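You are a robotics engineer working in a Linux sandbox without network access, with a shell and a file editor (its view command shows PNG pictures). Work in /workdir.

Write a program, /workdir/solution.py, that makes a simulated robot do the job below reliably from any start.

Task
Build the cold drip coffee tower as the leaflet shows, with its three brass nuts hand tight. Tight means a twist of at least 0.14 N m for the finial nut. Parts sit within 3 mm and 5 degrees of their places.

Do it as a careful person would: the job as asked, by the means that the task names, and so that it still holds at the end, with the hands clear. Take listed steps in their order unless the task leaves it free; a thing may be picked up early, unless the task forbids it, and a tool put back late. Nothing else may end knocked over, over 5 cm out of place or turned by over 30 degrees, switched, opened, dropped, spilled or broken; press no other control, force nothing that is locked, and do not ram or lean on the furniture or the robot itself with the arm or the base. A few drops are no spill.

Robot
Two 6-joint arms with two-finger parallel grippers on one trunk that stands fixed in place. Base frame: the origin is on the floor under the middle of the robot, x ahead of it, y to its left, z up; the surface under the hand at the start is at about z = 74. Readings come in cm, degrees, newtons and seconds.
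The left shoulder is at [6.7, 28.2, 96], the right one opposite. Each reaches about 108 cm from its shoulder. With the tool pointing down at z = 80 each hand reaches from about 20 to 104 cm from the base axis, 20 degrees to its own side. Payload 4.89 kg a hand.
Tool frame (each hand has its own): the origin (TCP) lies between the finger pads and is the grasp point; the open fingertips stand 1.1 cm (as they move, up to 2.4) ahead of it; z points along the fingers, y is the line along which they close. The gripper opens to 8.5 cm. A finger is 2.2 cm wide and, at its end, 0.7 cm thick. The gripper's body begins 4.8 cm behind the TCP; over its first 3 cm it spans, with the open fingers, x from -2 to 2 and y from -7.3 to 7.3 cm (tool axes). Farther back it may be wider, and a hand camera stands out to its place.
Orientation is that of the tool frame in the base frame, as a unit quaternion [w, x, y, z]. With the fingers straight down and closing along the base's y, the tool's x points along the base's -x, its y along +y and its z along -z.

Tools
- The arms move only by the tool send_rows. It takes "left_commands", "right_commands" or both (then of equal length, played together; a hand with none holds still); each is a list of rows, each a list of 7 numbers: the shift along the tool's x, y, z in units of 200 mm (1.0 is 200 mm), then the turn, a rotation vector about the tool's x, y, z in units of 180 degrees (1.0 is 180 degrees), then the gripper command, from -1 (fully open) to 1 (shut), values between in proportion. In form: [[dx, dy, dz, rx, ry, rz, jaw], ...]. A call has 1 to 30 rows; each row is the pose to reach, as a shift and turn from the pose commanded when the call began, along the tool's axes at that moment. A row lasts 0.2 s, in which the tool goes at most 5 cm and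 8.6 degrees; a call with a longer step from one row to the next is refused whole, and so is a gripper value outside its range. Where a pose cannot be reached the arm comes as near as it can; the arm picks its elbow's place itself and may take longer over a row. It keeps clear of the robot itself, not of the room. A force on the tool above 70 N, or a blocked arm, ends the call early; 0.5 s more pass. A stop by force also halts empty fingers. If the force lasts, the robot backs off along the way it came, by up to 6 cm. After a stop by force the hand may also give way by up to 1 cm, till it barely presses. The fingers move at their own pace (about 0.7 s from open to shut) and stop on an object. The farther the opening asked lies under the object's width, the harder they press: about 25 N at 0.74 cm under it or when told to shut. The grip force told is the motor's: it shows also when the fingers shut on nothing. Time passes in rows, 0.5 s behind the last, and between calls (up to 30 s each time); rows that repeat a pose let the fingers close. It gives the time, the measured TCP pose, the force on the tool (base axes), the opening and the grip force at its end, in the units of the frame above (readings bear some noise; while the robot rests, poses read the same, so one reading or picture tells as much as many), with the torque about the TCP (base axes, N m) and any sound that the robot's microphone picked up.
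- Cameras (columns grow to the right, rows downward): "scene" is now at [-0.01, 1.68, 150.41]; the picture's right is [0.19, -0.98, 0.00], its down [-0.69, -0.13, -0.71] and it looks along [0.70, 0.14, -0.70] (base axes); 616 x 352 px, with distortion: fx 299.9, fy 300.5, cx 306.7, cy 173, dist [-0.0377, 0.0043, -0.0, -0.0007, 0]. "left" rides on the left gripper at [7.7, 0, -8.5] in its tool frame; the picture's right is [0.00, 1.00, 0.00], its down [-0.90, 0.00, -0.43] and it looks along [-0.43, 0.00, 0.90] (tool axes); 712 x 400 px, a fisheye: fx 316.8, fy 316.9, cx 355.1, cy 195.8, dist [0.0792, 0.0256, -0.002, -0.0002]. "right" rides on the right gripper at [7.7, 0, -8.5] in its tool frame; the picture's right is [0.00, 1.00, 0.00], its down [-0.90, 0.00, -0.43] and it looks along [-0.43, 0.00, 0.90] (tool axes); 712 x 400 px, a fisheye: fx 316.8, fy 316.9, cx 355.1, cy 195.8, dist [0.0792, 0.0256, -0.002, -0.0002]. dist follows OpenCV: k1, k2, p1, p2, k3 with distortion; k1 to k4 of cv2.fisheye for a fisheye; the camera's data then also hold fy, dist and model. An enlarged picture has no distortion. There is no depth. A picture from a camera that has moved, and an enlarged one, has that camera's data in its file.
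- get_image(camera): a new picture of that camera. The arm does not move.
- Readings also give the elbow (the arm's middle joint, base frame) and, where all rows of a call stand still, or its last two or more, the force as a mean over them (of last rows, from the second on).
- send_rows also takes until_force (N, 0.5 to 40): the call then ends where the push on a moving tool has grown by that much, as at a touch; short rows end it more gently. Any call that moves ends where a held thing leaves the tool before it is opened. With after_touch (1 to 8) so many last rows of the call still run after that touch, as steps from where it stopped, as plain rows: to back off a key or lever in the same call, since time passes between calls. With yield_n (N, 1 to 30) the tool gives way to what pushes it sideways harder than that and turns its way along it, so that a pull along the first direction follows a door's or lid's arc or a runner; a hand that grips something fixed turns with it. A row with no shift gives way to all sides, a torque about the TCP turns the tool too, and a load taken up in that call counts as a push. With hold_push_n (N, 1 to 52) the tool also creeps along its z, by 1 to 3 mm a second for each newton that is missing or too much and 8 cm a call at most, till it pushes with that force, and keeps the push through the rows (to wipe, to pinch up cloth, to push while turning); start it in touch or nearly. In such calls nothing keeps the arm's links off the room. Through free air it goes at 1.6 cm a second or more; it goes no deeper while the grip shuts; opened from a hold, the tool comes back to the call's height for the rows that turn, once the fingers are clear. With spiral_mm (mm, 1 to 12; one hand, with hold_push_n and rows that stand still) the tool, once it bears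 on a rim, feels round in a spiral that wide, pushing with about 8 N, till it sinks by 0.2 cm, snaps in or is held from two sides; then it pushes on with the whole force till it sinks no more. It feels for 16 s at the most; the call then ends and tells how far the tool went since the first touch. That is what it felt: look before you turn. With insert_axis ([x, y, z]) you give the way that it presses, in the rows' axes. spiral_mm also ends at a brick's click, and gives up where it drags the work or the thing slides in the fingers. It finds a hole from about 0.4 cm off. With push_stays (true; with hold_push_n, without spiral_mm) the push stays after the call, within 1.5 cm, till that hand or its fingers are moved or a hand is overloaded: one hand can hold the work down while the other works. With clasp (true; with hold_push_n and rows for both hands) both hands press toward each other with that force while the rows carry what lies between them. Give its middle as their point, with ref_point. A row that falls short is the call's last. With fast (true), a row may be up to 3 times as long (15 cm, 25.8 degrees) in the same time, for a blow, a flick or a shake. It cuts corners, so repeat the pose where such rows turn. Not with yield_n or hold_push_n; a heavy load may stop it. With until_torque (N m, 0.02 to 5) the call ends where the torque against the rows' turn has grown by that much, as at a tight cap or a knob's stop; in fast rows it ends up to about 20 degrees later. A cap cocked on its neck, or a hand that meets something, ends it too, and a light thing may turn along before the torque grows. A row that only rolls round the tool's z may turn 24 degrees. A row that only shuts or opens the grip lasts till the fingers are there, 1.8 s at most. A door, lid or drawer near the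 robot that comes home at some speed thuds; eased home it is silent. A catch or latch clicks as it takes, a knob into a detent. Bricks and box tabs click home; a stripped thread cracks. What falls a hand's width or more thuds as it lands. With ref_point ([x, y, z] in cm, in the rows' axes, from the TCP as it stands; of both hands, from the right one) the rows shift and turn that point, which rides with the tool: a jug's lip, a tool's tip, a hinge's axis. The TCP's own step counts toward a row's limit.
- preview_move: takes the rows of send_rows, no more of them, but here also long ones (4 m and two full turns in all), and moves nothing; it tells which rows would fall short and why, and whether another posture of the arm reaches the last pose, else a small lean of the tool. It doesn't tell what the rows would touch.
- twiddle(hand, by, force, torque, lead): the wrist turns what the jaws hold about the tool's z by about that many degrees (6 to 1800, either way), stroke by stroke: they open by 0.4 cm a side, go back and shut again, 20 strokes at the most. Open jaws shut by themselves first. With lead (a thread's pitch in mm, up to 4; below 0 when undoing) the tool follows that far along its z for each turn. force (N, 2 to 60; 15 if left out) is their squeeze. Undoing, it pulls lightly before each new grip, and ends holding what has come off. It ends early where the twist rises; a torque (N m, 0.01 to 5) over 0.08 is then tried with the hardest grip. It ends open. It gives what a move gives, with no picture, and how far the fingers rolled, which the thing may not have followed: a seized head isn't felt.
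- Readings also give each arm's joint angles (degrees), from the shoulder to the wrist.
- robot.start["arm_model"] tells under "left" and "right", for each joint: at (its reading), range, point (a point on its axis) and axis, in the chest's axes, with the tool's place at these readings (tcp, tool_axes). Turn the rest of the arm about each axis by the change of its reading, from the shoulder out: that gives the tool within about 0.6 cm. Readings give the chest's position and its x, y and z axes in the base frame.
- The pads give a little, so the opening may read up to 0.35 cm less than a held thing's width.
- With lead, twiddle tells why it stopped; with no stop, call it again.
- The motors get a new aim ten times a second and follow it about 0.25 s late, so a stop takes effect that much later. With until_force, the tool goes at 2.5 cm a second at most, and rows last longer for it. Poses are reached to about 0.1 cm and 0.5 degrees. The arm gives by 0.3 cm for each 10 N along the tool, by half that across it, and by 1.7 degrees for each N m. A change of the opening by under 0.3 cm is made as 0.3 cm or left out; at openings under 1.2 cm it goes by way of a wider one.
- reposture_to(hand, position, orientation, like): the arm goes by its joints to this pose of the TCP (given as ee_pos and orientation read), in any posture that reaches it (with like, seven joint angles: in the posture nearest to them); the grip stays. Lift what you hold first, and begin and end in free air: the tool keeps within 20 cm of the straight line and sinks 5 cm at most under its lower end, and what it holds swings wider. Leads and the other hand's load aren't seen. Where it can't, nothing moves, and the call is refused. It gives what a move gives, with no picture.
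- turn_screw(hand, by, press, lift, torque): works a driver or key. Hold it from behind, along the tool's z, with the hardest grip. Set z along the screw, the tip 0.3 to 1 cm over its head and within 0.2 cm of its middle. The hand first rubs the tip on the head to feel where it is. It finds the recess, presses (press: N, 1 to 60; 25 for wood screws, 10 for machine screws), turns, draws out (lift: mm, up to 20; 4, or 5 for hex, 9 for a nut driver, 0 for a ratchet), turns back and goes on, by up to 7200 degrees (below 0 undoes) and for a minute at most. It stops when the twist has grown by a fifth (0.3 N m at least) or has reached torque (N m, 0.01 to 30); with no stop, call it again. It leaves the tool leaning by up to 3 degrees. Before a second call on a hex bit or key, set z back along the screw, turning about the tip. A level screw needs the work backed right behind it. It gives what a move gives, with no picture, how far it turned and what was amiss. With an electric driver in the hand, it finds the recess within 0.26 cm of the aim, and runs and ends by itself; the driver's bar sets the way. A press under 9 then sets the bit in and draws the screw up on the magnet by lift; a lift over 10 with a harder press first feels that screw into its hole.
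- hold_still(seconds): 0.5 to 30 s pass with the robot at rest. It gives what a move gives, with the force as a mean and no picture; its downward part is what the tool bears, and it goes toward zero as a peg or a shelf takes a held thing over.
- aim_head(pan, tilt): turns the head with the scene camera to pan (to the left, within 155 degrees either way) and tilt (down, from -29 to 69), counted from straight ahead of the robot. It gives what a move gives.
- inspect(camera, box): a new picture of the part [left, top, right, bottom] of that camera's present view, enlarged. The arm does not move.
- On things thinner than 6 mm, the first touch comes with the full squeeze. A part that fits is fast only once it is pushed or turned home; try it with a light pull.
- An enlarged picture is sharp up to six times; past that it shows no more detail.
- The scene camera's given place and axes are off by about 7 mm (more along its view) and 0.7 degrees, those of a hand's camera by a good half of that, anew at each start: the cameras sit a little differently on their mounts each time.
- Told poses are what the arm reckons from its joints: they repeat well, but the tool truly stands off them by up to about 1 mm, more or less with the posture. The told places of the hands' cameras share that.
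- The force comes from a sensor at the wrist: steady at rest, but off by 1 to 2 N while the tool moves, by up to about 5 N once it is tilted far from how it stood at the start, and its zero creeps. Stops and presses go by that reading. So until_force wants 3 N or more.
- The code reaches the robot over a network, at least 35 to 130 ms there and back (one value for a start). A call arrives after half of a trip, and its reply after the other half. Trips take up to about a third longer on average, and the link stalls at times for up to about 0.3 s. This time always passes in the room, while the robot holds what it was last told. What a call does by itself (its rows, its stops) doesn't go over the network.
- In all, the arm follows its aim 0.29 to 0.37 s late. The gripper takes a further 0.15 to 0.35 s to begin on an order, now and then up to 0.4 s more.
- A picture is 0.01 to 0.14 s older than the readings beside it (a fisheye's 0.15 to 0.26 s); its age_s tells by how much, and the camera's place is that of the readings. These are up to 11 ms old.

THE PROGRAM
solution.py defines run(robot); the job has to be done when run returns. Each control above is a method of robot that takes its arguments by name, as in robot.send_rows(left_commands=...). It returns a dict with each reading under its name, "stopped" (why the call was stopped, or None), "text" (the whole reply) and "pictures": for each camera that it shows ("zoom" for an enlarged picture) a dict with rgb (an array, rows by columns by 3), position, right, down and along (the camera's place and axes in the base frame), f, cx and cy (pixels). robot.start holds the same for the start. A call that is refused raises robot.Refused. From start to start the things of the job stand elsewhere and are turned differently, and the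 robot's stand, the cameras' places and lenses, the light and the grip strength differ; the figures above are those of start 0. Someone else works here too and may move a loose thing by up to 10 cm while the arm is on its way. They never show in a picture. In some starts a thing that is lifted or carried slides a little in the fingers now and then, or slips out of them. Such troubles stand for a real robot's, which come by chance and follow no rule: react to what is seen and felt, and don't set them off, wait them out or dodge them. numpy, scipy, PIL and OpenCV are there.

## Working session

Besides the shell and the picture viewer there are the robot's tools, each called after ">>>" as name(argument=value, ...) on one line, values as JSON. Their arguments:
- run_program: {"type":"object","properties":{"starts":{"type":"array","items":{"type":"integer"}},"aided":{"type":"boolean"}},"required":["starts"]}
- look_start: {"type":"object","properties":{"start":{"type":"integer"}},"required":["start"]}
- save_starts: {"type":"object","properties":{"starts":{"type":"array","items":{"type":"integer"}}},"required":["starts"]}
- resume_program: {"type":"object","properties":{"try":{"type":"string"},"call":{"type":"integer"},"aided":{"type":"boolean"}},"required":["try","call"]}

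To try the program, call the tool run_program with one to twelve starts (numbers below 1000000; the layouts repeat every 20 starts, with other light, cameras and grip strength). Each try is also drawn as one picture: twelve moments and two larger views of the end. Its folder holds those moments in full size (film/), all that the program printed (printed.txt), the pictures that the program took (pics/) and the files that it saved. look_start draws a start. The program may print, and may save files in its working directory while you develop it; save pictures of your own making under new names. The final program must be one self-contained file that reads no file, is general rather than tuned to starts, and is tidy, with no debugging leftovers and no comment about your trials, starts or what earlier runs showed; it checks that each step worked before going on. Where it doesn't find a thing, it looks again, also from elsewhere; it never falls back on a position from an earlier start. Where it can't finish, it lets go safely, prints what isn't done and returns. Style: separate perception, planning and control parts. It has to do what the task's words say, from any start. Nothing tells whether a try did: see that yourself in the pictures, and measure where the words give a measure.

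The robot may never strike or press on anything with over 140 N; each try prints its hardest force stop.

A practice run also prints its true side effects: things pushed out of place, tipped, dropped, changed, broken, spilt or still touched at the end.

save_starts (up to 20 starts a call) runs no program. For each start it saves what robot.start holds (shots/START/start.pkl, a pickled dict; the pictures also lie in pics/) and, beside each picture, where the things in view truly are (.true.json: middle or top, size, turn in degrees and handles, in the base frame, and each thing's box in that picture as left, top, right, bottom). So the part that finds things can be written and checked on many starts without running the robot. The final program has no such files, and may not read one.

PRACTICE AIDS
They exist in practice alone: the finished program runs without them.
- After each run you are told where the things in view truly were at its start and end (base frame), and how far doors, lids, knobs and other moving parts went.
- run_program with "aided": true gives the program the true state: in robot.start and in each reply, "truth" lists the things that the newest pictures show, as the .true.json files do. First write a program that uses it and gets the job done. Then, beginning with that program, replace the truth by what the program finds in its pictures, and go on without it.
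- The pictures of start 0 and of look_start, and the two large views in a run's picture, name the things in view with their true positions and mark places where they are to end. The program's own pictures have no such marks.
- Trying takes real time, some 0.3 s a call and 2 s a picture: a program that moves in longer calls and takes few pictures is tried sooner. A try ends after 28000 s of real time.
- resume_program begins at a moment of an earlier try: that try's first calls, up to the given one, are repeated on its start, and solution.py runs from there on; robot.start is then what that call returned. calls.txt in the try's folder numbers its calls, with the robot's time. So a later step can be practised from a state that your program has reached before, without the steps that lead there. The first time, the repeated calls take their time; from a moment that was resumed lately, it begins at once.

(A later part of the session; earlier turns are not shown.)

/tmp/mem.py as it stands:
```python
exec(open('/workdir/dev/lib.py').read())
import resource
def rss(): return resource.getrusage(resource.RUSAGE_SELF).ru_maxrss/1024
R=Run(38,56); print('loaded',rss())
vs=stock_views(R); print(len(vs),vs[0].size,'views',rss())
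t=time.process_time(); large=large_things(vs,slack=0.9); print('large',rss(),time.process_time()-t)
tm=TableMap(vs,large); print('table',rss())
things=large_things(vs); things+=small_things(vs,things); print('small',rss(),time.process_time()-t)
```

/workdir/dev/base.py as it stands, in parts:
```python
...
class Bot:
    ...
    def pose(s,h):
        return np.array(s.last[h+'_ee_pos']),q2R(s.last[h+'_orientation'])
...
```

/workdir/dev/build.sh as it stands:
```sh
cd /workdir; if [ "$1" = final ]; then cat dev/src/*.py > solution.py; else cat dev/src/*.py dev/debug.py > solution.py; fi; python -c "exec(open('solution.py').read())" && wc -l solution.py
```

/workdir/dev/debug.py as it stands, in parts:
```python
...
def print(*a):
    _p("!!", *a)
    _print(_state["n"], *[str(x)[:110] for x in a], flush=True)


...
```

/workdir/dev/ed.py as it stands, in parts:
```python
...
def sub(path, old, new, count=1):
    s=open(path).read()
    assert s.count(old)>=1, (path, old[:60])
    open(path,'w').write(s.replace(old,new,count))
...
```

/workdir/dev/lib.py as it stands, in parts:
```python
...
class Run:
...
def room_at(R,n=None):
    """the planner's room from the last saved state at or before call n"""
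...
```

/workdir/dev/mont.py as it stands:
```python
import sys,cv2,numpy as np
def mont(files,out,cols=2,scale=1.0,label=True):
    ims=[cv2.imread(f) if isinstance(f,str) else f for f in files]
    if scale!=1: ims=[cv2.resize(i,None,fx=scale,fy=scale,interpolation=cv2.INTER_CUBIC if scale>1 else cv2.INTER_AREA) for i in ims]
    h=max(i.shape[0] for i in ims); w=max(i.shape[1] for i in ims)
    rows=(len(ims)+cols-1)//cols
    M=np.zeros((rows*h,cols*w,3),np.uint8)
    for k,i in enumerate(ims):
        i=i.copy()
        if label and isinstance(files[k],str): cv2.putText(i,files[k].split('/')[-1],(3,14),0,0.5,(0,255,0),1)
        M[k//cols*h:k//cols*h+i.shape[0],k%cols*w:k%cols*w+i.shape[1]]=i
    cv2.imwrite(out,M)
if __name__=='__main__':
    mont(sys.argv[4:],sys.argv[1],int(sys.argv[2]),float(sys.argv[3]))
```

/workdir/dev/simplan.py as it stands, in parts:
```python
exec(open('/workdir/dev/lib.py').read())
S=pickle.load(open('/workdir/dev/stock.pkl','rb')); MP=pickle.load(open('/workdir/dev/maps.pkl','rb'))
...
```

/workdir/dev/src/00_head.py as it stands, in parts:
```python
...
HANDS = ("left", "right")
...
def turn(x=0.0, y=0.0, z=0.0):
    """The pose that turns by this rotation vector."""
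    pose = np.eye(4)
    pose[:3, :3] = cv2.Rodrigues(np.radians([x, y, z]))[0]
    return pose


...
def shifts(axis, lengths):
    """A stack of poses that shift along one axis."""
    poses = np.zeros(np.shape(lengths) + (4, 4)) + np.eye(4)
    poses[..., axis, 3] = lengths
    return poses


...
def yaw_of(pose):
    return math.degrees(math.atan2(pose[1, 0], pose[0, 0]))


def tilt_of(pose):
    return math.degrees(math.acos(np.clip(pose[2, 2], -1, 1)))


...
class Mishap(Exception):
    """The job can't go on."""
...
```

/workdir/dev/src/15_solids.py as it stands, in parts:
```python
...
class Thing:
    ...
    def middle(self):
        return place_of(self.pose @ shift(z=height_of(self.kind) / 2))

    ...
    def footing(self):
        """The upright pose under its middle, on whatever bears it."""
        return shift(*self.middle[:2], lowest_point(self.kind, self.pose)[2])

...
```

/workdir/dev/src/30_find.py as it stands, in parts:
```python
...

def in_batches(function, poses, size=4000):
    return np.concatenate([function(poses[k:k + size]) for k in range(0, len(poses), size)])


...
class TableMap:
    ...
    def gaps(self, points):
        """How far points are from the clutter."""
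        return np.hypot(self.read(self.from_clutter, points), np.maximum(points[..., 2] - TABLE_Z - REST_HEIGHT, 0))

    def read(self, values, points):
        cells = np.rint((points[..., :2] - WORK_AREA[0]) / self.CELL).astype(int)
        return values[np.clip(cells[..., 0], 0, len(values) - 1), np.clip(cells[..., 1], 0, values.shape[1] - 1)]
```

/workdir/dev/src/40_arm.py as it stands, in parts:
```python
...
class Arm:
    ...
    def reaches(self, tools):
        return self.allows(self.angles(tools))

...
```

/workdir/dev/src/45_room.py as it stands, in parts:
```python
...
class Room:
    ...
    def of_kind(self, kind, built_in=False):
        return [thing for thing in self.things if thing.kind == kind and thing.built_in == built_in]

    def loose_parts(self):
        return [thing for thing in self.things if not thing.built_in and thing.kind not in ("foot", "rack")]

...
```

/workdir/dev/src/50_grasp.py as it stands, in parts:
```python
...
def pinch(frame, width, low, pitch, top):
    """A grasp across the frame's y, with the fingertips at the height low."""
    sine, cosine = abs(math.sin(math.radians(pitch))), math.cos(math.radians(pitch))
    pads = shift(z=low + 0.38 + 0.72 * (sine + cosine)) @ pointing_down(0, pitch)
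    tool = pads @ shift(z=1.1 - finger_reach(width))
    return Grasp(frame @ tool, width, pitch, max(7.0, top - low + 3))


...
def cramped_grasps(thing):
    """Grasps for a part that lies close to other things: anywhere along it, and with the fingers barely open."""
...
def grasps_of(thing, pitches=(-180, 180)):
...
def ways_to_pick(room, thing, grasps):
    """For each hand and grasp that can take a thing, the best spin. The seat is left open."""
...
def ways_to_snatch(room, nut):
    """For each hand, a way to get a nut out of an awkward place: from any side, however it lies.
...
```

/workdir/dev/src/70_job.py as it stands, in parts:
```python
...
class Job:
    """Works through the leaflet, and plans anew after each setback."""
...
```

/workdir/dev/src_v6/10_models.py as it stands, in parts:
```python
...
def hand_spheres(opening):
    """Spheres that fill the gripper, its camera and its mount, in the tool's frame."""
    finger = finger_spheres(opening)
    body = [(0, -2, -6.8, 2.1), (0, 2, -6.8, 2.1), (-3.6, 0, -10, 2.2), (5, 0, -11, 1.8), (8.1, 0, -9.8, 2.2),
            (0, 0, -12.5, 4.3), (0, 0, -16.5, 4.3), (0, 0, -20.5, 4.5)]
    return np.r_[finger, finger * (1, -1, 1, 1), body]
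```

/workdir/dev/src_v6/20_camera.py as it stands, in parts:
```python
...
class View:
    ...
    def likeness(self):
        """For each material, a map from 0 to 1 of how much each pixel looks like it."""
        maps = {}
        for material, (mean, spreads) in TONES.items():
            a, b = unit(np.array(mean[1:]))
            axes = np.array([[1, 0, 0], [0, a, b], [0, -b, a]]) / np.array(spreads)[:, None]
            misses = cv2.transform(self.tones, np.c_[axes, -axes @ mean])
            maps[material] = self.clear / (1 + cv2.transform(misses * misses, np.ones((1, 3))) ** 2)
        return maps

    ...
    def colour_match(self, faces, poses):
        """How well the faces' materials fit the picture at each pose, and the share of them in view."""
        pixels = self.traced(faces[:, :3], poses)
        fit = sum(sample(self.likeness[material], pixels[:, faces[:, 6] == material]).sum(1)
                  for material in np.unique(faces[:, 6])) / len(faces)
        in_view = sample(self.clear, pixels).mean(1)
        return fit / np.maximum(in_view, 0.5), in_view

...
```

```bash
cd /workdir; cat > /tmp/e.py <<'E'
exec(open('/workdir/dev/ed.py').read())
sub('20_camera.py','''"""For each material, a map from 0 to 1 of how much each pixel looks like it."""''','''"""For each material, a map from 0 to 255 of how much each pixel looks like it."""''')
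sub('20_camera.py','''            maps[material] = self.clear / (1 + cv2.transform(misses * misses, np.ones((1, 3))) ** 2)
''','''            fit = self.clear / (1 + cv2.transform(misses * misses, np.ones((1, 3))) ** 2)
            maps[material] = cv2.convertScaleAbs(fit, alpha=255)
''')
sub('20_camera.py','''for material in np.unique(faces[:, 6])) / len(faces)''','''for material in np.unique(faces[:, 6])) / (255 * len(faces))''')
sub('30_find.py','size=4000','size=1500')
E
cat dev/ed.py; python /tmp/e.py; grep -n likeness dev/src/*.py dev/debug.py; OMP_NUM_THREADS=1 python /tmp/mem.py
```

```text
import os
os.chdir('/workdir/dev/src')
def sub(path, old, new, count=1):
    s=open(path).read()
    assert s.count(old)>=1, (path, old[:60])
    open(path,'w').write(s.replace(old,new,count))
def cut(path, start, end, new):
    s=open(path).read()
    i=s.index(start); j=s.index(end,i) if end else len(s)
    open(path,'w').write(s[:i]+new+s[j:])
dev/src/20_camera.py:79:        small.__dict__ = {key: value for key, value in vars(self).items() if key not in ("tones", "likeness", "ridges")}
dev/src/20_camera.py:136:    def likeness(self):
dev/src/20_camera.py:170:        fit = sum(sample(self.likeness[material], pixels[:, faces[:, 6] == material]).sum(1)
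loaded (100, 100)
6 (712, 712) views (166, 166)
large (354, 353) 5.460552213 [(27, [2.0]), (27, [2.0]), (27, [2.0]), (27, [2.0]), (27, [2.0]), (27, [2.0])]
table (355, 354)
small (375, 346) 17.527473919000002 [(27, [2.0]), (27, [2.0]), (27, [2.0]), (27, [2.0]), (27, [2.0]), (27, [2.0])]
foot [77.2  14.66 74.  ] 0.668
full rack [ 82.6  -22.94  74.  ] 0.33
shelf [69.96 38.34 75.34] 0.805
shelf [92.04 34.05 75.34] 0.748
carafe [87.54 60.1  74.  ] 0.473
funnel [91.14 48.4  74.  ] 0.609
filter holder [74.2  58.46 74.  ] 0.654
filter disc [64.46  8.2  74.  ] 0.544
barrel [ 68.96 -32.76  74.  ] 0.349
spreader [76.16 -9.04 74.  ] 0.407
nut [63.1  -2.74 74.  ] 0.675
nut [92.66  7.46 74.  ] 0.665
nut [82.6  36.54 74.  ] 0.625
valve [100.9 -16.4  74. ] 0.588
water glass [103.46   1.16  74.  ] 0.305
lid [85.46 -2.44 74.  ] 0.498
```

```bash
cd /workdir; grep -n -B14 -A14 "didn't get hold of the foot" runs/038_start65/debug.txt | cut -c1-200 | head -60; cat dev/src/55_tow.py
```

```text
4-[47 t=139 cpu=71] PARK nut left pitch 15 from [69.7  13.74 74.  ] to [66.4  22.   73.98]
5-   see#50 nut at [69.59 13.66 74.  ] moved [-0.11 -0.08  0.  ] rot [-0. -0.  0.] score 0.99
6-   feel#52 free off [-0.04 -0.07  0.06] F [-0.4  0.3  0.8] T [-0.01  0.    0.  ]
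7-   grip 1.10 -> 2.12 39N F [-0.5  0.2  1.1]
8-   carry#55 t=195.4 [66. 22. 80.] [66. 22. 81.]
9-   held#56 nut slip [ 0.04 -0.06  0.03 -0.   -0.33  0.01] score 0.88
10-   feel#58 free off [ 0.04  0.01 -0.06] F [-0.6  0.   0.1] T [ 0.04 -0.05  0.01]
11-   feel#60 touch off [-0.04 -0.01  2.07] F [-0.3  0.2  1.1] T [ 0.01 -0.01  0.  ]
12-   proud 0.07 side [-0.02 -0.01]
13-   see#63 nut at [66.4  21.96 73.98] moved [-0.   -0.04 -0.  ] rot [-0. -0. -0.] score 0.99
14-[63] TOW from [85.46  9.12 74.  ] to [80.87  8.66 74.  ]
15-   see#67 foot at [85.57  9.27 74.  ] moved [0.11 0.15 0.  ] rot [-0.   -0.    0.83] score 0.62
16-   feel#69 free off [-0.01  0.03  0.01] F [0.8 0.1 0.7] T [-0.07  0.1   0.02]
17-   grip -0.10 -> 0.00 31N F [0.5 0.2 0.8]
18:!! Setback: the fingers didn't get hold of the foot
19-   search foot from [85.57  9.27 74.  ]
20-   strayed foot [77, 81, 84] cpu=85 ['at [81.57 15.47 75.75] tilt 0 score 0.73', 'at [81.57 15.61 75.75] tilt 0 score 0.44', 'at [81.71 15.61 75.75] tilt 0 score 0.41']
21-   see#87 foot at [81.62 15.42 74.  ] moved [ 0.05 -0.05 -0.  ] rot [ 0.   -0.    0.54] score 0.62
22-[87] TOW from [81.62 15.42 74.  ] to [77.7  12.38 74.  ]
23-   see#89 foot at [81.65 15.44 74.  ] moved [0.04 0.02 0.  ] rot [0.   0.   0.04] score 0.70
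24-   feel#91 free off [ 0.08 -0.   -0.08] F [ 0.1 -0.4  0.4] T [0.06 0.01 0.02]
25-   grip -0.10 -> 1.00 39N F [-0.1  0.1  0.6]
26-   follow#95 miss [ 0.18 -0.47 -0.03  0.01  0.46  0.  ]
27-   see#96 foot at [78.11 12.79 74.  ] moved [0.4  0.41 0.  ] rot [ 0.   -0.    0.42] score 0.69
28-   see#96 foot at [78.1  12.79 74.  ] moved [-0.77 -0.5   0.  ] rot [ 0.   -0.    0.91] score 0.70
29-   see#96 foot at [78.63 12.85 74.  ] moved [-1.42 -1.36 -0.  ] rot [-0.    0.    2.74] score 0.25
30-   see#96 foot at [81.47 15.32 74.  ] moved [ 0.25  0.2  -0.  ] rot [-0.    0.    1.39] score 0.12
31-   see#96 foot at [78.1  12.79 74.  ] moved [ 0. -0.  0.] rot [ 0.   -0.   -0.01] score 0.69
32-[96] TOW from [78.1  12.79 74.  ] to [74.01  9.93 74.  ]


NUT_HOVER_Z = 107.5
TOW_STEP = 0.5


@dataclass
class Tow:
    """The foot is drawn by one of its pegs; path holds its poses on the way."""
    post: np.ndarray
    path: np.ndarray
    in_the_way: list


def trailing(foot, post, headings, count):
    """The poses of the foot as a peg is drawn straight along each heading: it trails behind the peg."""
    ways = np.c_[np.cos(np.radians(headings)), np.sin(np.radians(headings))]
    pegs, yaws, path = np.tile((foot @ post)[:2, 3], (len(ways), 1)), np.full(len(ways), yaw_of(foot)), []
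    lever = place_of(post) - place_of(FOOT_MIDDLE)
    for _ in range(count):
        poses = shifts(0, pegs[:, 0]) @ shifts(1, pegs[:, 1]) @ shift(z=foot[2, 3]) @ turns(2, yaws)
        path.append(poses @ inverse(post))
        arms = poses[:, :2, :3] @ lever
        swing = (arms[:, 0] * ways[:, 1] - arms[:, 1] * ways[:, 0]) / (9.0 ** 2 + lever @ lever)
        pegs, yaws = pegs + TOW_STEP * ways, yaws + np.degrees(swing) * TOW_STEP
    return np.stack(path, 1)


def site_faults(room, feet):
    """For poses of the foot: the least elbow bend that a nut leaves, and how far off the farther arm is."""
    tools = np.zeros(feet.shape[:-2] + (3, 4, 4)) + pointing_down()
    tools[..., :3, 3] = carry(feet, place_of(np.array(POSTS))) * (1, 1, 0) + UP * NUT_HOVER_Z
    bends = np.max([np.nan_to_num(arm.angles(tools)[..., 2]) for arm in room.arms.values()], 0).min(-1)
    reach = [np.linalg.norm((place_of(feet) - place_of(arm.base))[..., :2], axis=-1) for arm in room.arms.values()]
    return bends, np.max(reach, 0)


def peg_moves(room, foot, post, heading):
    """The hands and grasps that can hold a peg, best first; across the pull the pads hold it best."""
    moves, spins, peg = [], post @ spins_of("foot"), 1.0
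    for hand, pitch in itertools.product(HANDS, (0, 15, -15, 30, -30, 45, -45)):
        grasp = pinch(np.eye(4), peg, 2.25, pitch, 8)
        costs = pick_efforts(room, hand, foot, grasp, spins) + abs(pitch) / 10
        costs += 2 * np.abs((foot.pose @ spins)[:, :2, 0] @ heading)
        moves += [Move(foot, hand, grasp, spin, None, cost) for spin, cost in zip(spins, costs) if np.isfinite(cost)]
    return sorted(moves, key=lambda move: move.cost)


def plan_tow(room, foot):
    """The best straight pull that brings the tower's top within reach, or None if none is needed."""
    bend, reach = site_faults(room, foot.pose)
    if bend > 20 and reach < 88:
        return None
    rim = carry(FOOT_MIDDLE, np.array([(8 * a, 7.3 * b, 0) for a in np.linspace(-1, 1, 7)
                                       for b in np.linspace(-1, 1, 7) if max(abs(a), abs(b)) == 1]))
    best, best_cost = None, np.inf
    for post in POSTS:
        headings = np.arange(100, 261, 5)
        paths = trailing(foot.pose, post, headings, 90)
        points = carry(paths, rim)
        fixed = room.table.read(room.table.from_clutter, points).min(-1)
        small = {}
        for thing in room.things:
            if thing.kind in SMALL_STOCK:
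                gaps = Thing("foot", np.eye(4)).gaps(place_of(inverse(paths) @ thing.pose), level=True)
                gaps = np.minimum.accumulate(gaps - radius_of(thing.kind), 1)
                small[thing] = gaps < min(1.5, 0.7 * gaps[0, 0])
            elif thing is not foot:
                fixed = np.minimum(fixed, thing.gaps(points, level=True).min(-1))
        lengths = np.arange(paths.shape[1]) * TOW_STEP
        allowed = fixed >= np.minimum(0.7 * fixed[0, 0] + 0.04 * lengths, 2)
        allowed &= room.table.read(room.table.inside, points).min(-1) > 1.5
        bends, reaches = site_faults(room, paths)
        lever = (foot.pose @ post - foot.pose @ FOOT_MIDDLE)[:2, 3]
        leading = np.c_[np.cos(np.radians(headings)), np.sin(np.radians(headings))] @ unit(lever)
        costs = (0.15 * lengths + 1.5 * sum(small.values()) + 0.5 * np.maximum(32 - bends, 0) + 30 * (bends < 22)
                 + 0.5 * np.maximum(reaches - 82, 0) + 0.6 * np.maximum(5 - fixed, 0) + 2 * (1 - leading[:, None]))
        costs[~np.logical_and.accumulate(allowed, 1) | (lengths < 1)] = np.inf
        row, end = np.unravel_index(costs.argmin(), costs.shape)
        if costs[row, end] < best_cost and peg_moves(room, foot, post, unit(lever)):
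            best_cost = costs[row, end]
            best = Tow(post, paths[row, :end + 1], [thing for thing in small if small[thing][row, end]])
    if bend > 20 and (best is None or len(best.path) < 6):
        return None
    if best is None:
        raise Mishap("there is no free way to draw the foot nearer")
    return best


def tow_move(room, foot, tow):
    """How to hold the peg for the next few cm of a tow, and the foot's poses on that leg."""
    leg = tow.path[:11]
    then = Thing("foot", leg[-1])
    for move in peg_moves(room, foot, tow.post, unit((leg[-1] @ tow.post - leg[0] @ tow.post)[:2, 3])):
        if np.isfinite(pick_efforts(room.imagined([foot], [then]), move.hand, then, move.grasp, move.spin[None])[0]):
            return move, leg
    raise Mishap("no arm can draw the foot nearer")
```

View /workdir/runs/038_start56/film.png

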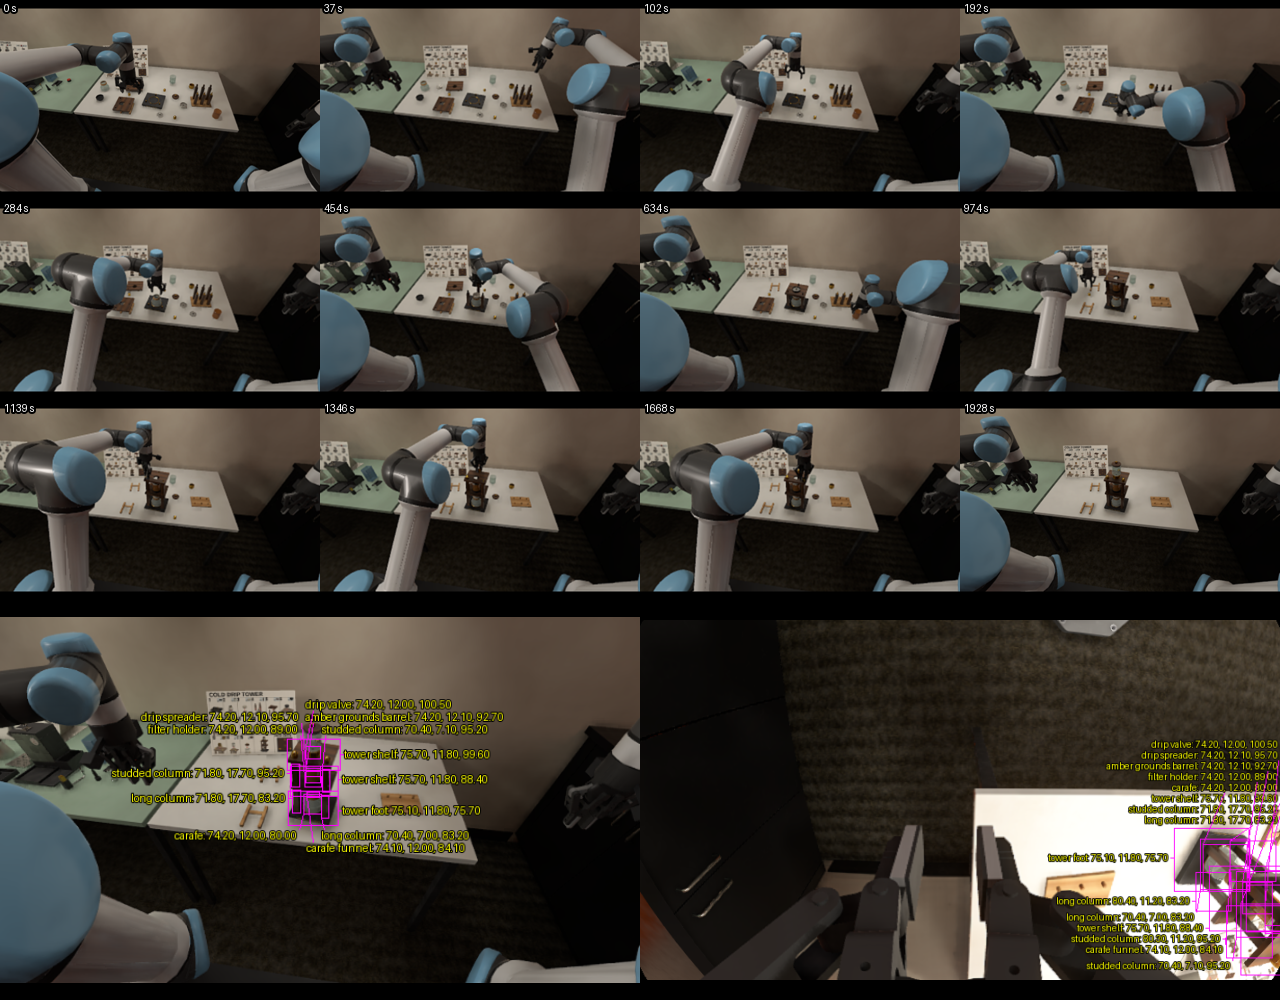

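```bash
cd /workdir; cat dev/mkresume.py; sed -n 80,175p dev/debug.py; grep -n -A12 "^\[208" runs/037_start52/debug.txt | cut -c1-200
```

```text
"""usage: mkresume.py RUN START N [extra.py]: builds solution.py that resumes from the saved state at call N"""
import sys,pickle,base64,subprocess
run,start,n=map(int,sys.argv[1:4])
log=pickle.load(open(f'/workdir/runs/{run:03d}_start{start}/log.pkl','rb'))
e=[e for e in log if e['what']=='state' and e['n']==n]
if not e: print([e['n'] for e in log if e['what']=='state']); sys.exit()
st=pickle.load(open('/workdir/shots/0/start.pkl','rb'))
keep={k:st[k] for k in ('arm_model','chest axes','chest position')}
keep['pictures']={h:{k:v for k,v in st['pictures'][h].items() if k!='rgb'} for h in ('left','right')}
subprocess.run(['bash','/workdir/dev/build.sh'])
with open('/workdir/solution.py','a') as f:
    f.write('\n_RESUME = %r\n'%base64.b64encode(pickle.dumps((n,keep,e[0]['blob']))))
    for x in sys.argv[4:]: f.write(open(x).read())

def _mounted(r, views, foot, *a):
    _LOG.append(dict(what="mount", ns=[v.n for v in views], prior=foot.pose, mount=r[0], pose=r[1].pose))
    _p(f"   mount {[v.n for v in views]} {_sv(shift(*-CAMERA_PLACE) @ r[0] @ shift(*CAMERA_PLACE))} foot {place_of(r[1].pose)} {yaw_of(r[1].pose):.2f} score {r[1].score:.2f}")


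def _strayed(r, views, kind, known, table, area, perches):
    _LOG.append(dict(what="strayed", ns=[v.n for v in views], kind=kind, area=area, things=_things(), poses=[t.pose for t in r], perches=perches))
    _p(f"   strayed {kind} {[v.n for v in views]} cpu={_time.process_time() - _state['t0']:.0f}", [f"at {t.middle} tilt {tilt_of(t.pose):.0f}{'~' * t.leans} score {t.score:.2f}" for t in r[:3]])


def _felt(r, hand, goal, stride):
    _p(f"   feel#{_state['n']} {'touch' if r else 'free'} off {place_of(hand.tool - goal)} F {hand.reading('contact_force')} T {hand.reading('ft_torque')}")


def _gripped(r, hand, opening):
    if hand.reading('grasp_force') > 3 or opening < hand.width - 0.2: _p(f"   grip {opening:.2f} -> {hand.width:.2f} {hand.reading('grasp_force'):.0f}N F {hand.reading('contact_force')}")


def _moving(b, move, stage=None):
    _p(f"[{_state['n']} t={_state['t']:.0f} cpu={_time.process_time() - _state['t0']:.0f}] {'FIT' if stage else 'PARK'} {move.thing.kind} {move.hand} pitch {move.grasp.pitch} from {place_of(move.thing.pose)} to {place_of(move.seat)}")


def _followed(r, hand, legs, stride=4.0):
    d = _sv(inverse(legs[-1][-1]) @ hand.tool)
    if hand.move and stride > 3: _p(f"   carry#{_state['n']} t={_state['t']}", " ".join(str(place_of(leg[-1]).round()) for leg in legs))
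    if np.abs(d[:3]).max() > 0.4 or np.abs(d[3:]).max() > 1.0: _p(f"   follow#{_state['n']} miss {d}")


def _save(job):
    if any(h.move for h in job.hands): return
    th = job.room.things
    table = {k: v for k, v in vars(job.room.table).items() if k in ("top", "clutter")}
    _LOG.append(dict(what="state", n=_state["n"], blob=_zl.compress(_pk.dumps(dict(
        things=[(t.kind, t.pose, t.score, t.built_in, t.tight) for t in th], back=job.room.back, table=table,
        stage_of={th.index(t): LEAFLET.index(s) for t, s in job.stage_of.items()}, lost=[th.index(t) for t in job.lost],
        hands={h.name: (None, h.opening, h.mount, h.camera, {k: (v if k != "rgb" else v.shape) for k, v in h.lens.items()}) for h in job.hands},
        bases={k: a.base for k, a in job.room.arms.items()})))))


def _restore(job, blob):
    s = _pk.loads(_zl.decompress(blob))
    th = job.room.things = [Thing(*t, *([t[3]] if len(t) == 4 else [])) for t in s["things"]]
    job.room.back = s["back"]
    tm = job.room.table = TableMap.__new__(TableMap)
    vars(tm).update(s["table"])
    tm.points = place_of(pose_grid(*(np.arange(a, b, tm.CELL) for a, b in zip(*WORK_AREA)), TABLE_Z))
    tm.inside, tm.from_clutter = tm.distances(tm.top == 0), tm.distances(tm.clutter)
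    job.stage_of = {th[i]: LEAFLET[k] for i, k in s["stage_of"].items()}
    job.lost = [th[i] for i in s["lost"]]
    for h in job.hands:
        _, h.opening, h.mount, h.camera, h.lens = s["hands"][h.name]
        h.lens["rgb"] = np.zeros(h.lens["rgb"], np.uint8)
        job.room.arms[h.name].base = s["bases"][h.name]


_G = globals()
_wrap(Hand, "zoom", _zoomed)
_wrap(Hand, "feel", _felt)
_wrap(Hand, "grip", _gripped)
_wrap(Hand, "follow", _followed)
_wrap(Hand, "twist", lambda r, h, *a: _p(f"   twist#{_state['n']} {r} at {place_of(h.tool)} tilt {180 - tilt_of(h.tool):.1f} w {h.width}"))
_wrap(Fitter, "stroke", lambda r, f, h, nut: _p(f"   stroke#{_state['n']} {f.runs[nut]:.0f} {r} at {place_of(h.tool)} F {h.reading('contact_force')} T {h.reading('ft_torque')}"))
_wrap(Fitter, "peck", lambda r, f, h, seat, *a: _p(f"   peck {r:.2f} at {place_of(h.move.thing.pose)}"))
_wrap(_G, "tumbled", _tumbled, before=lambda *a: _state.update(tumbling=True))
_wrap(Fitter, "lower", lambda r, f, h, seat, *a: _p(f"   proud {r:.2f} side {(h.move.thing.pose - seat)[:2, 3]}"))
_wrap(Fitter, "tighten", before=lambda f, nut: _p(f"[{_state['n']} t={_state['t']:.0f}] TIGHTEN {place_of(nut.pose)}"))
_wrap(Scout, "find_again", before=lambda b, t, *a: _p(f"   search {t.kind} from {place_of(t.pose)}"))
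_wrap(_G, "standing", _stood)
_wrap(_G, "strayed", _strayed)
_wrap(_G, "in_the_fingers", _held)
_wrap(_G, "camera_mount", _mounted)
_wrap(Fitter, "fit", before=_moving)
_wrap(Fitter, "park", before=_moving)
_wrap(Fitter, "draw", before=lambda b, move, leg: _p(f"[{_state['n']}] TOW from {place_of(leg[0])} to {place_of(leg[-1])}"))
_wrap(Job, "__init__", lambda r, b, robot: _state.update(b=b))
_wrap(Job, "advance", before=_save)
_wrap(Scout, "take_stock", lambda r, b: _p("stock", " ".join(f"{t.kind[:6]}{place_of(t.pose)[:2].round()}{t.score:.2f}" for t in b.room.things if "column" not in t.kind)))
_run = run


def run(robot):
    if _RESUME:
        n, start, blob = _pk.loads(_b64.b64decode(_RESUME))
        _state["n"] = n
        for k, v in start.items(): robot.start.setdefault(k, v)
        for h in HANDS: robot.start.setdefault("pictures", {}).setdefault(h, start["pictures"][h])
        Scout.take_stock = lambda s: _restore(_state["b"], blob)
    try:
        _run(_Spy(robot))
    except Exception:
        _tb.print_exc()
    finally:
        _pk.dump(_LOG, open("log.pkl", "wb"))
```

```bash
cd /workdir; grep -n -B8 -A14 "holder slipped" runs/037_start52/debug.txt | cut -c1-200; cat > /tmp/extra.py <<'E'

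_adv = Job.advance
def _limited(job):
    if job.room.of_kind("filter disc", built_in=True): raise Mishap("enough for this practice")
    _adv(job)
Job.advance = _limited
E
```

```text
103-   search filter holder from [68.37 57.62 74.  ]
104-   strayed filter holder [191, 195, 198] cpu=49 ['at [71.57 52.28 75.55] tilt 0 score 0.71', 'at [71.13 53.24 75.55] tilt 0 score 0.31', 'at [70.75 53.16 75.55] tilt 0 score 0.26']
105-   see#201 filter holder at [71.55 52.44 74.  ] moved [-0.02  0.15 -0.  ] rot [-0. -0. -0.] score 0.95
106-[201 t=558 cpu=50] FIT filter holder left pitch 0 from [71.55 52.44 74.  ] to [74.79  9.42 87.5 ]
107-   see#203 filter holder at [71.56 52.39 74.  ] moved [ 0.01 -0.05 -0.  ] rot [-0.  0.  0.] score 0.94
108-   feel#205 free off [-0.06 -0.01  0.06] F [ 0.  -0.1 -0.1] T [ 0.    0.04 -0.02]
109-   grip 4.90 -> 5.88 17N F [0.  0.2 0. ]
110-   STOP 208 send_rows stopped in row 14 (left hand): the held thing left the tool; the commanded pose is now the measured one
111:!! Setback: the filter holder slipped out of the fingers
112-   search filter holder from [77.92 29.25 81.19]
113-   strayed filter holder [211, 215, 219] cpu=53 ['at [85.74 29.77 75.55] tilt 0 score 0.35', 'at [85.6  31.01 75.55] tilt 0 score 0.20']
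114-   see#222 filter holder at [85.62 29.77 74.  ] moved [-0.12  0.   -0.  ] rot [ 0. -0.  0.] score 0.26
115-   see#226 filter holder at [85.5  29.78 74.  ] moved [-0.24  0.    0.  ] rot [-0.  0.  0.] score 0.31
116-   see#230 filter holder at [85.88 30.12 74.  ] moved [ 0.28 -0.89 -0.  ] rot [ 0. -0.  0.] score 0.32
117-   see#234 filter holder at [85.48 30.18 74.  ] moved [-0.12 -0.83  0.  ] rot [-0. -0. -0.] score 0.33
118-   strayed filter holder [211, 215, 219, 240, 243, 246] cpu=62 ['at [85.6  29.77 75.55] tilt 0 score 0.23', 'at [86.28 29.47 75.55] tilt 0 score 0.15', 'at [85.74 31.01 75.55] tilt 0 score 0.14']
119-   see#251 filter holder at [85.98 30.02 74.  ] moved [-0.31  0.55 -0.  ] rot [ 0. -0.  0.] score 0.29
120-   see#255 filter holder at [85.75 29.71 74.  ] moved [-0.53  0.24  0.  ] rot [-0. -0.  0.] score 0.29
121-   strayed filter holder [259, 263, 266] cpu=64 ['at [85.43 29.4  76.07] tilt 26~ score 0.48', 'at [85.3  29.36 75.55] tilt 0 score 0.41', 'at [84.9  30.76 75.55] tilt 0 score 0.23']
122-   see#269 filter holder at [86.22 30.52 74.66] moved [ 0.44  0.54 -0.02] rot [ 0.36 -0.14  0.  ] score 0.35
123-   see#273 filter holder at [85.98 30.59 74.6 ] moved [ 0.21  0.61 -0.08] rot [0.29 0.05 0.  ] score 0.36
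124-   see#277 filter holder at [85.84 30.08 74.  ] moved [ 0.54  0.72 -0.  ] rot [-0.  0.  0.] score 0.28
125-   see#281 filter holder at [85.54 29.71 74.  ] moved [0.24 0.35 0.  ] rot [-0.  0.  0.] score 0.34
```

```bash
cd /workdir; python dev/mkresume.py 037 52 208 /tmp/extra.py
```

```text
2577 solution.py
```

>>> resume_program(try="037_start52", call=208)

```text
start 52: the program ran to its end; ended at 750 s after 65 calls; force stops 0; side effects: none; picture: runs/039_start52/film.png
truly, at the start (base frame, cm): tower foot middle [82.4, 10.7, 75.7], turned 93.0 degrees; long column middle [91.4, -19.1, 82.2], turned -71.0 degrees; studded column middle [85.7, -21.1, 81.2], turned -71.0 degrees; long column middle [93.0, -24.1, 82.2], turned -71.0 degrees; studded column middle [87.3, -26.0, 81.2], turned -71.0 degrees; long column middle [94.7, -29.0, 82.2], turned -71.0 degrees; studded column middle [89.0, -30.9, 81.2], turned -71.0 degrees; tower shelf middle [68.0, 33.6, 76.0], turned -20.0 degrees; tower shelf middle [88.2, 33.6, 76.0], turned 92.0 degrees; carafe middle [83.3, 47.5, 78.0], turned -166.0 degrees; carafe funnel middle [79.7, 61.3, 75.0], turned -129.0 degrees; filter holder middle [68.4, 57.6, 75.5], turned -60.0 degrees; filter disc middle [94.2, -8.8, 75.1], turned -135.0 degrees; amber grounds barrel middle [67.7, 8.0, 76.9], turned -60.0 degrees; drip spreader middle [65.9, -21.3, 74.8], turned -77.0 degrees; drip valve middle [70.3, -7.9, 75.7], turned 128.0 degrees
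truly, at the end (base frame, cm): tower foot middle [73.9, 9.2, 75.7], turned 98.0 degrees; long column middle [68.6, 8.5, 83.2], turned 8.0 degrees; studded column middle [85.7, -21.1, 81.2], turned -71.0 degrees; long column middle [78.7, 4.4, 83.2], turned 98.0 degrees; studded column middle [87.3, -26.0, 81.2], turned -71.0 degrees; long column middle [77.2, 15.1, 83.3], turned -82.0 degrees; studded column middle [89.0, -30.9, 81.2], turned -71.0 degrees; tower shelf middle [68.0, 33.6, 76.0], turned -20.0 degrees; tower shelf middle [73.3, 9.2, 88.4], turned 98.0 degrees; carafe middle [74.8, 9.3, 80.0], turned 172.0 degrees; carafe funnel middle [74.8, 9.4, 84.1], turned -161.0 degrees; filter holder middle [74.8, 9.4, 89.0], turned 42.0 degrees; filter disc middle [74.8, 9.3, 90.5], turned -117.0 degrees; amber grounds barrel middle [78.5, -9.2, 76.9], turned -80.0 degrees; drip spreader middle [65.9, -21.3, 74.8], turned -77.0 degrees; drip valve middle [70.3, -7.9, 75.7], turned 128.0 degrees
271 Stopped: enough for this practice
273 Not done: barrel, spreader, studded column, studded column, studded column, shelf, nut, nut, nut, valve, water glass, li
```

```bash
cd /workdir; cut -c1-200 runs/039_start52/debug.txt
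```

```text
   search filter holder from [77.92 29.25 81.19]
   strayed filter holder [211, 215, 219] cpu=10 ['at [85.76 29.89 75.55] tilt 180 score 0.69', 'at [85.7  29.9  75.52] tilt 176~ score 0.62', 'at [85.74 29.77 75.55] tilt 0 score 0.36']
   see#222 filter holder at [85.71 29.91 77.1 ] moved [-0.05  0.02 -0.  ] rot [ 0. -0.  0.] score 0.98
[222 t=620 cpu=11] PARK filter holder left pitch 120 from [85.71 29.91 77.1 ] to [82.17 47.03 76.28]
   see#224 filter holder at [85.74 30.   77.1 ] moved [ 0.02  0.09 -0.  ] rot [-0.  0.  0.] score 0.94
   feel#226 free off [-0.02 -0.04 -0.06] F [1.4 0.2 2. ] T [ 0.19  0.05 -0.16]
   grip 4.90 -> 5.96 18N F [1.4 0.3 2.2]
   carry#230 t=644.9 [86. 31. 81.] [83. 46. 81.]
   held#231 filter holder slip [ 0.06 -0.05  0.01 -0.    0.01  0.  ] score 0.95
   feel#233 free off [-0.08 -0.   -0.01] F [1.6 1.  2.2] T [ 0.02  0.32 -0.2 ]
   feel#235 touch off [0.03 0.04 2.  ] F [1.8 0.7 3.1] T [ 0.05  0.3  -0.15]
   proud -0.00 side [0.03 0.04]
   see#238 filter holder at [81.38 47.94 74.  ] moved [-0.36  0.32 -0.  ] rot [-0. -0.  0.] score 0.87
[238 t=657 cpu=11] FIT filter holder left pitch 0 from [81.38 47.94 74.  ] to [74.79  9.42 87.5 ]
   see#240 filter holder at [81.49 47.94 74.  ] moved [ 0.11 -0.01 -0.  ] rot [ 0. -0.  0.] score 0.94
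   feel#242 free off [-0.03  0.05 -0.04] F [ 0.5 -0.1  0.4] T [ 0.    0.1  -0.02]
   grip 4.90 -> 5.88 18N F [ 0.5 -0.1  0.5]
   carry#246 t=681.9 [81. 48. 83.] [81. 26. 83.] [81. 26. 97.] [75.  9. 97.]
   held#247 filter holder slip [ 0.08 -0.    0.03 -0.   -0.08  0.  ] score 0.65
   see#247 shelf* at [74.77  9.42 87.8 ] moved [-0.03  0.    0.  ] rot [-0.   -0.    0.03] score 0.97
   feel#249 free off [0.06 0.   0.02] F [ 0.3  0.1 -0.4] T [-0.02  0.08  0.  ]
   feel#251 touch off [-0.05 -0.01  2.16] F [ 0.5  0.1 -0.1] T [-0.02  0.09 -0.02]
   proud 0.15 side [-0.04 -0.02]
   see#254 filter holder* at [74.77  9.43 87.5 ] moved [ 0.01  0.01 -0.  ] rot [-0.  0. -0.] score 0.86
[254 t=696 cpu=12] FIT filter disc right pitch 15 from [94.16 -8.76 74.  ] to [74.77  9.42 89.4 ]
   see#258 filter disc at [94.19 -8.74 74.  ] moved [0.03 0.02 0.  ] rot [ 0. -0. -0.] score 0.90
   feel#260 free off [ 0.06  0.07 -0.1 ] F [ 0.6 -1.1  0.1] T [0.17 0.05 0.07]
   grip 0.10 -> 1.20 20N F [ 1.  -0.8  0.5]
   carry#263 t=727.4 [94. -9. 80.] [89. -3. 80.] [89. -3. 98.] [74.  9. 98.]
   held#264 filter disc slip [ 0.1  -0.01  0.01  0.    0.15 -0.  ] score 0.80
   see#264 shelf* at [74.78  9.41 87.8 ] moved [ 0.01 -0.02  0.  ] rot [ 0.   -0.   -0.14] score 0.95
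   feel#266 free off [-0.03  0.01 -0.02] F [ 0.8 -0.6 -0.2] T [0.1  0.12 0.05]
   feel#268 touch off [ 0.05 -0.03  1.99] F [ 0.9 -0.2  1. ] T [0.06 0.11 0.03]
   proud -0.01 side [ 0.05 -0.04]
   see#271 filter disc* at [74.81  9.36 89.4 ] moved [ 0.04 -0.05  0.  ] rot [ 0. -0.  0.] score 0.95
!! Stopped: enough for this practice
!! Not done: barrel, spreader, studded column, studded column, studded column, shelf, nut, nut, nut, valve, water glass, lid
```

```bash
cd /workdir; cat dev/mcre.py; cat > /tmp/t.py <<'E'
exec(open('/workdir/dev/lib.py').read())
room,stages=room_at(Run(37,48))
for t in room.things: print(t.kind,t.middle.round(1),round(tilt_of(t.pose)),t.built_in, round(yaw_of(t.pose)))
nut=[t for t in room.loose_parts() if t.kind=='nut' and t.lying][0]
print('axis',nut.pose[:3,2],'back',np.interp([-30,-20,-13,0],room.ys,room.back))
print('ways',len(list(ways_to_pick(room,nut,grasps_of(nut)+cramped_grasps(nut)))),len(list(ways_to_snatch(room,nut))))
grasp = replace(pinch(np.eye(4), 2.95, 0.15, 0, 0), slack=0.95)
for hand in HANDS:
  for pitch in (0,15,-15,30,-30,45,-45,60,-60,-70,-78):
    row=''
    for yaw in range(0,360,10):
        tool=nut.footing@turn(z=yaw)@pinch(np.eye(4),2.95,0.15,pitch,0).tool
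        way=tool@shifts(2,-7*np.array([0,0.12,0.3,0.6,1]))
        if not room.arms[hand].reaches(way).all(): row+='.'; continue
        g=room.gaps(hand,way,grasp.gape,target=nut).min(0); k=g.argmin(); n=len(hand_spheres(4))
        row+='O' if g.min()>0.08 else ('f' if k<30 else 'b' if k<n else 'A' if k<n+7 else 'W')
    print(hand,f'{pitch:4d}',row)
E
python /tmp/t.py; tail -12 runs/037_start48/debug.txt | cut -c1-200
```

```text
"""replays the saved failures of mc.py"""
exec(open('/workdir/dev/mc.py').read().rsplit("if __name__",1)[0])
for f in sorted(glob.glob('/tmp/mc_fail_*'))[int(sys.argv[1])::2]:
    room,idx,i=pickle.load(open(f,'rb')); stages=[LEAFLET[j] for j in idx]; t=room.things[i]; log=[]; t0=time.time(); at=t.middle.round(1); gap=clear_of(room,t)
    near=min((o for o in room.things if o is not t),key=lambda o:o.gaps(t.outline()).min())
    if t.kind=='shelf': continue
    res='ok'
    try:
        for it in range(12):
            m,stg=next_move(room,stages); ts=m.thing; do(room,m,stg.hover if stg else hover_height(ts.kind),[])
            log.append(f'{ts.kind[:4] if stg else ts.kind[:5].upper()}:{m.hand[0]}{m.grasp.pitch or ""}{"D"*(m.grasp.width==0)}')
            if stg: ts.built_in=True; stages=[x for x in stages if x is not stg]
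            if t.built_in: break
        else: res='LOOP'
    except Mishap as e: res='FAIL'
    print(res,f[13:-4],t.kind,at,f'gap {gap:.1f} {near.kind} t={time.time()-t0:.0f}',*log,flush=True)
foot [74.1 -8.  75.8] 0 True -101
rack [ 82.9 -32.5  74.8] 0 False -87
long column [ 70.  -12.5  83.3] 0 True 79
long column [80.2 -9.  83.3] 0 True -10
studded column [72.  -2.  95.2] 0 True 79
studded column [80.1 -9.  95.2] 0 True -11
studded column [ 70.  -12.7  95.2] 0 True 79
shelf [74.1 -8.  99.6] 0 True -101
shelf [74.1 -8.1 88.4] 0 True -101
carafe [74.1 -8.  80. ] 0 True -31
funnel [74.1 -8.  84.1] 0 True -31
filter holder [74.1 -8.1 89.1] 0 True -11
filter disc [74.  -8.  90.5] 0 True 19
barrel [74.  -7.9 92.7] 0 True 19
spreader [74.  -8.  95.7] 0 True 9
nut [ 70.  -12.6 101.5] 0 True -1
nut [ 72.   -2.1 101.5] 0 True -31
valve [ 68.4 -32.   75.7] 0 False 0
water glass [78.5 10.1 78.5] 0 False 30
lid [67.5 12.8 75.4] 0 False 0
long column [72.  -2.  83.3] 0 True 79
nut [ 84.2 -13.3  75.1] 90 False 2
axis [-1.    -0.013 -0.   ] back [105.987 107.974 109.853 109.853]
ways 0 0
left    0 ....................................
left   15 WWW........................WWWWWWWWW
left  -15 .........WWWWWW..WWWW...............
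left   30 WbWW......................fWbbWWWWWW
left  -30 ........fWbbWWW..WWbWW..............
left   45 bbWW......................fbbbbbWbbb
left  -45 ........fbbbbbW..bbbWW..............
left   60 bffW......................bWWfbbbbbb
left  -60 ........WWWbbbb..bbbbW..............
left  -70 ..........WWWW...WWWW...............
left  -78 ...........WW.....WW................
right    0 WWWWWWWWWWWWWWWWWWW.WWWWWWWWWWWWWWWW
right   15 WWWWWWWWffWWWWWWWW.....WWWWWWWWWWWWW
right  -15 .....WWWWWWWWWWWWWW.WWWWWWffWbbWWWWW
right   30 Wbbbbbbfffffff.............WWWWWWWWW
right  -30 .........WWWWWWWWWW.bbbbbffffffb....
right   45 bbbbbffbfbbff...............AWWWWbbb
right  -45 ..........AWWWWbbbb.bbbbfffffff.....
right   60 bWWWbbbbbbbb.................WWWbbbb
right  -60 ...........WWWbbbb...WWbWfffff......
right  -70 ..............WWWW...WWWW...b.......
right  -78 ...............WW.....WW............
   stroke#640 2079 False at [ 69.99 -12.6  103.31] F [-1.2 -1.7  9.7] T [0.22 0.07 0.04]
   feel#643 free off [-0.01 -0.02  0.01] F [-0.2 -1.2  0. ] T [ 0.18 -0.01 -0.01]
   grip 1.10 -> 2.16 44N F [ 0.1 -0.9  0.1]
   STOP 646 send_rows stopped in row 17 (right hand): the torque grew by the amount asked; the commanded pose is now the measured one
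   stroke#646 2157 True at [ 69.99 -12.66 103.37] F [-0.2 -1.9  0.1] T [ 0.2  -0.07 -0.06]
   feel#649 free off [-0.    0.01 -0.04] F [ 0.  -1.2  0.1] T [0.19 0.01 0.01]
   grip 1.10 -> 2.19 44N F [-0.1 -0.9  0.4]
   STOP 651 twiddle the twist at the wrist rose to the torque asked for
   TEXT 651 fingers rolled: 8.0 | strokes: 2
   twist#651 True at [ 69.99 -12.62 102.91] tilt 0.1 w 3.36
!! Stopped: no arm finds a way to fit the nut
!! Not done: nut, valve, water glass, lid
```

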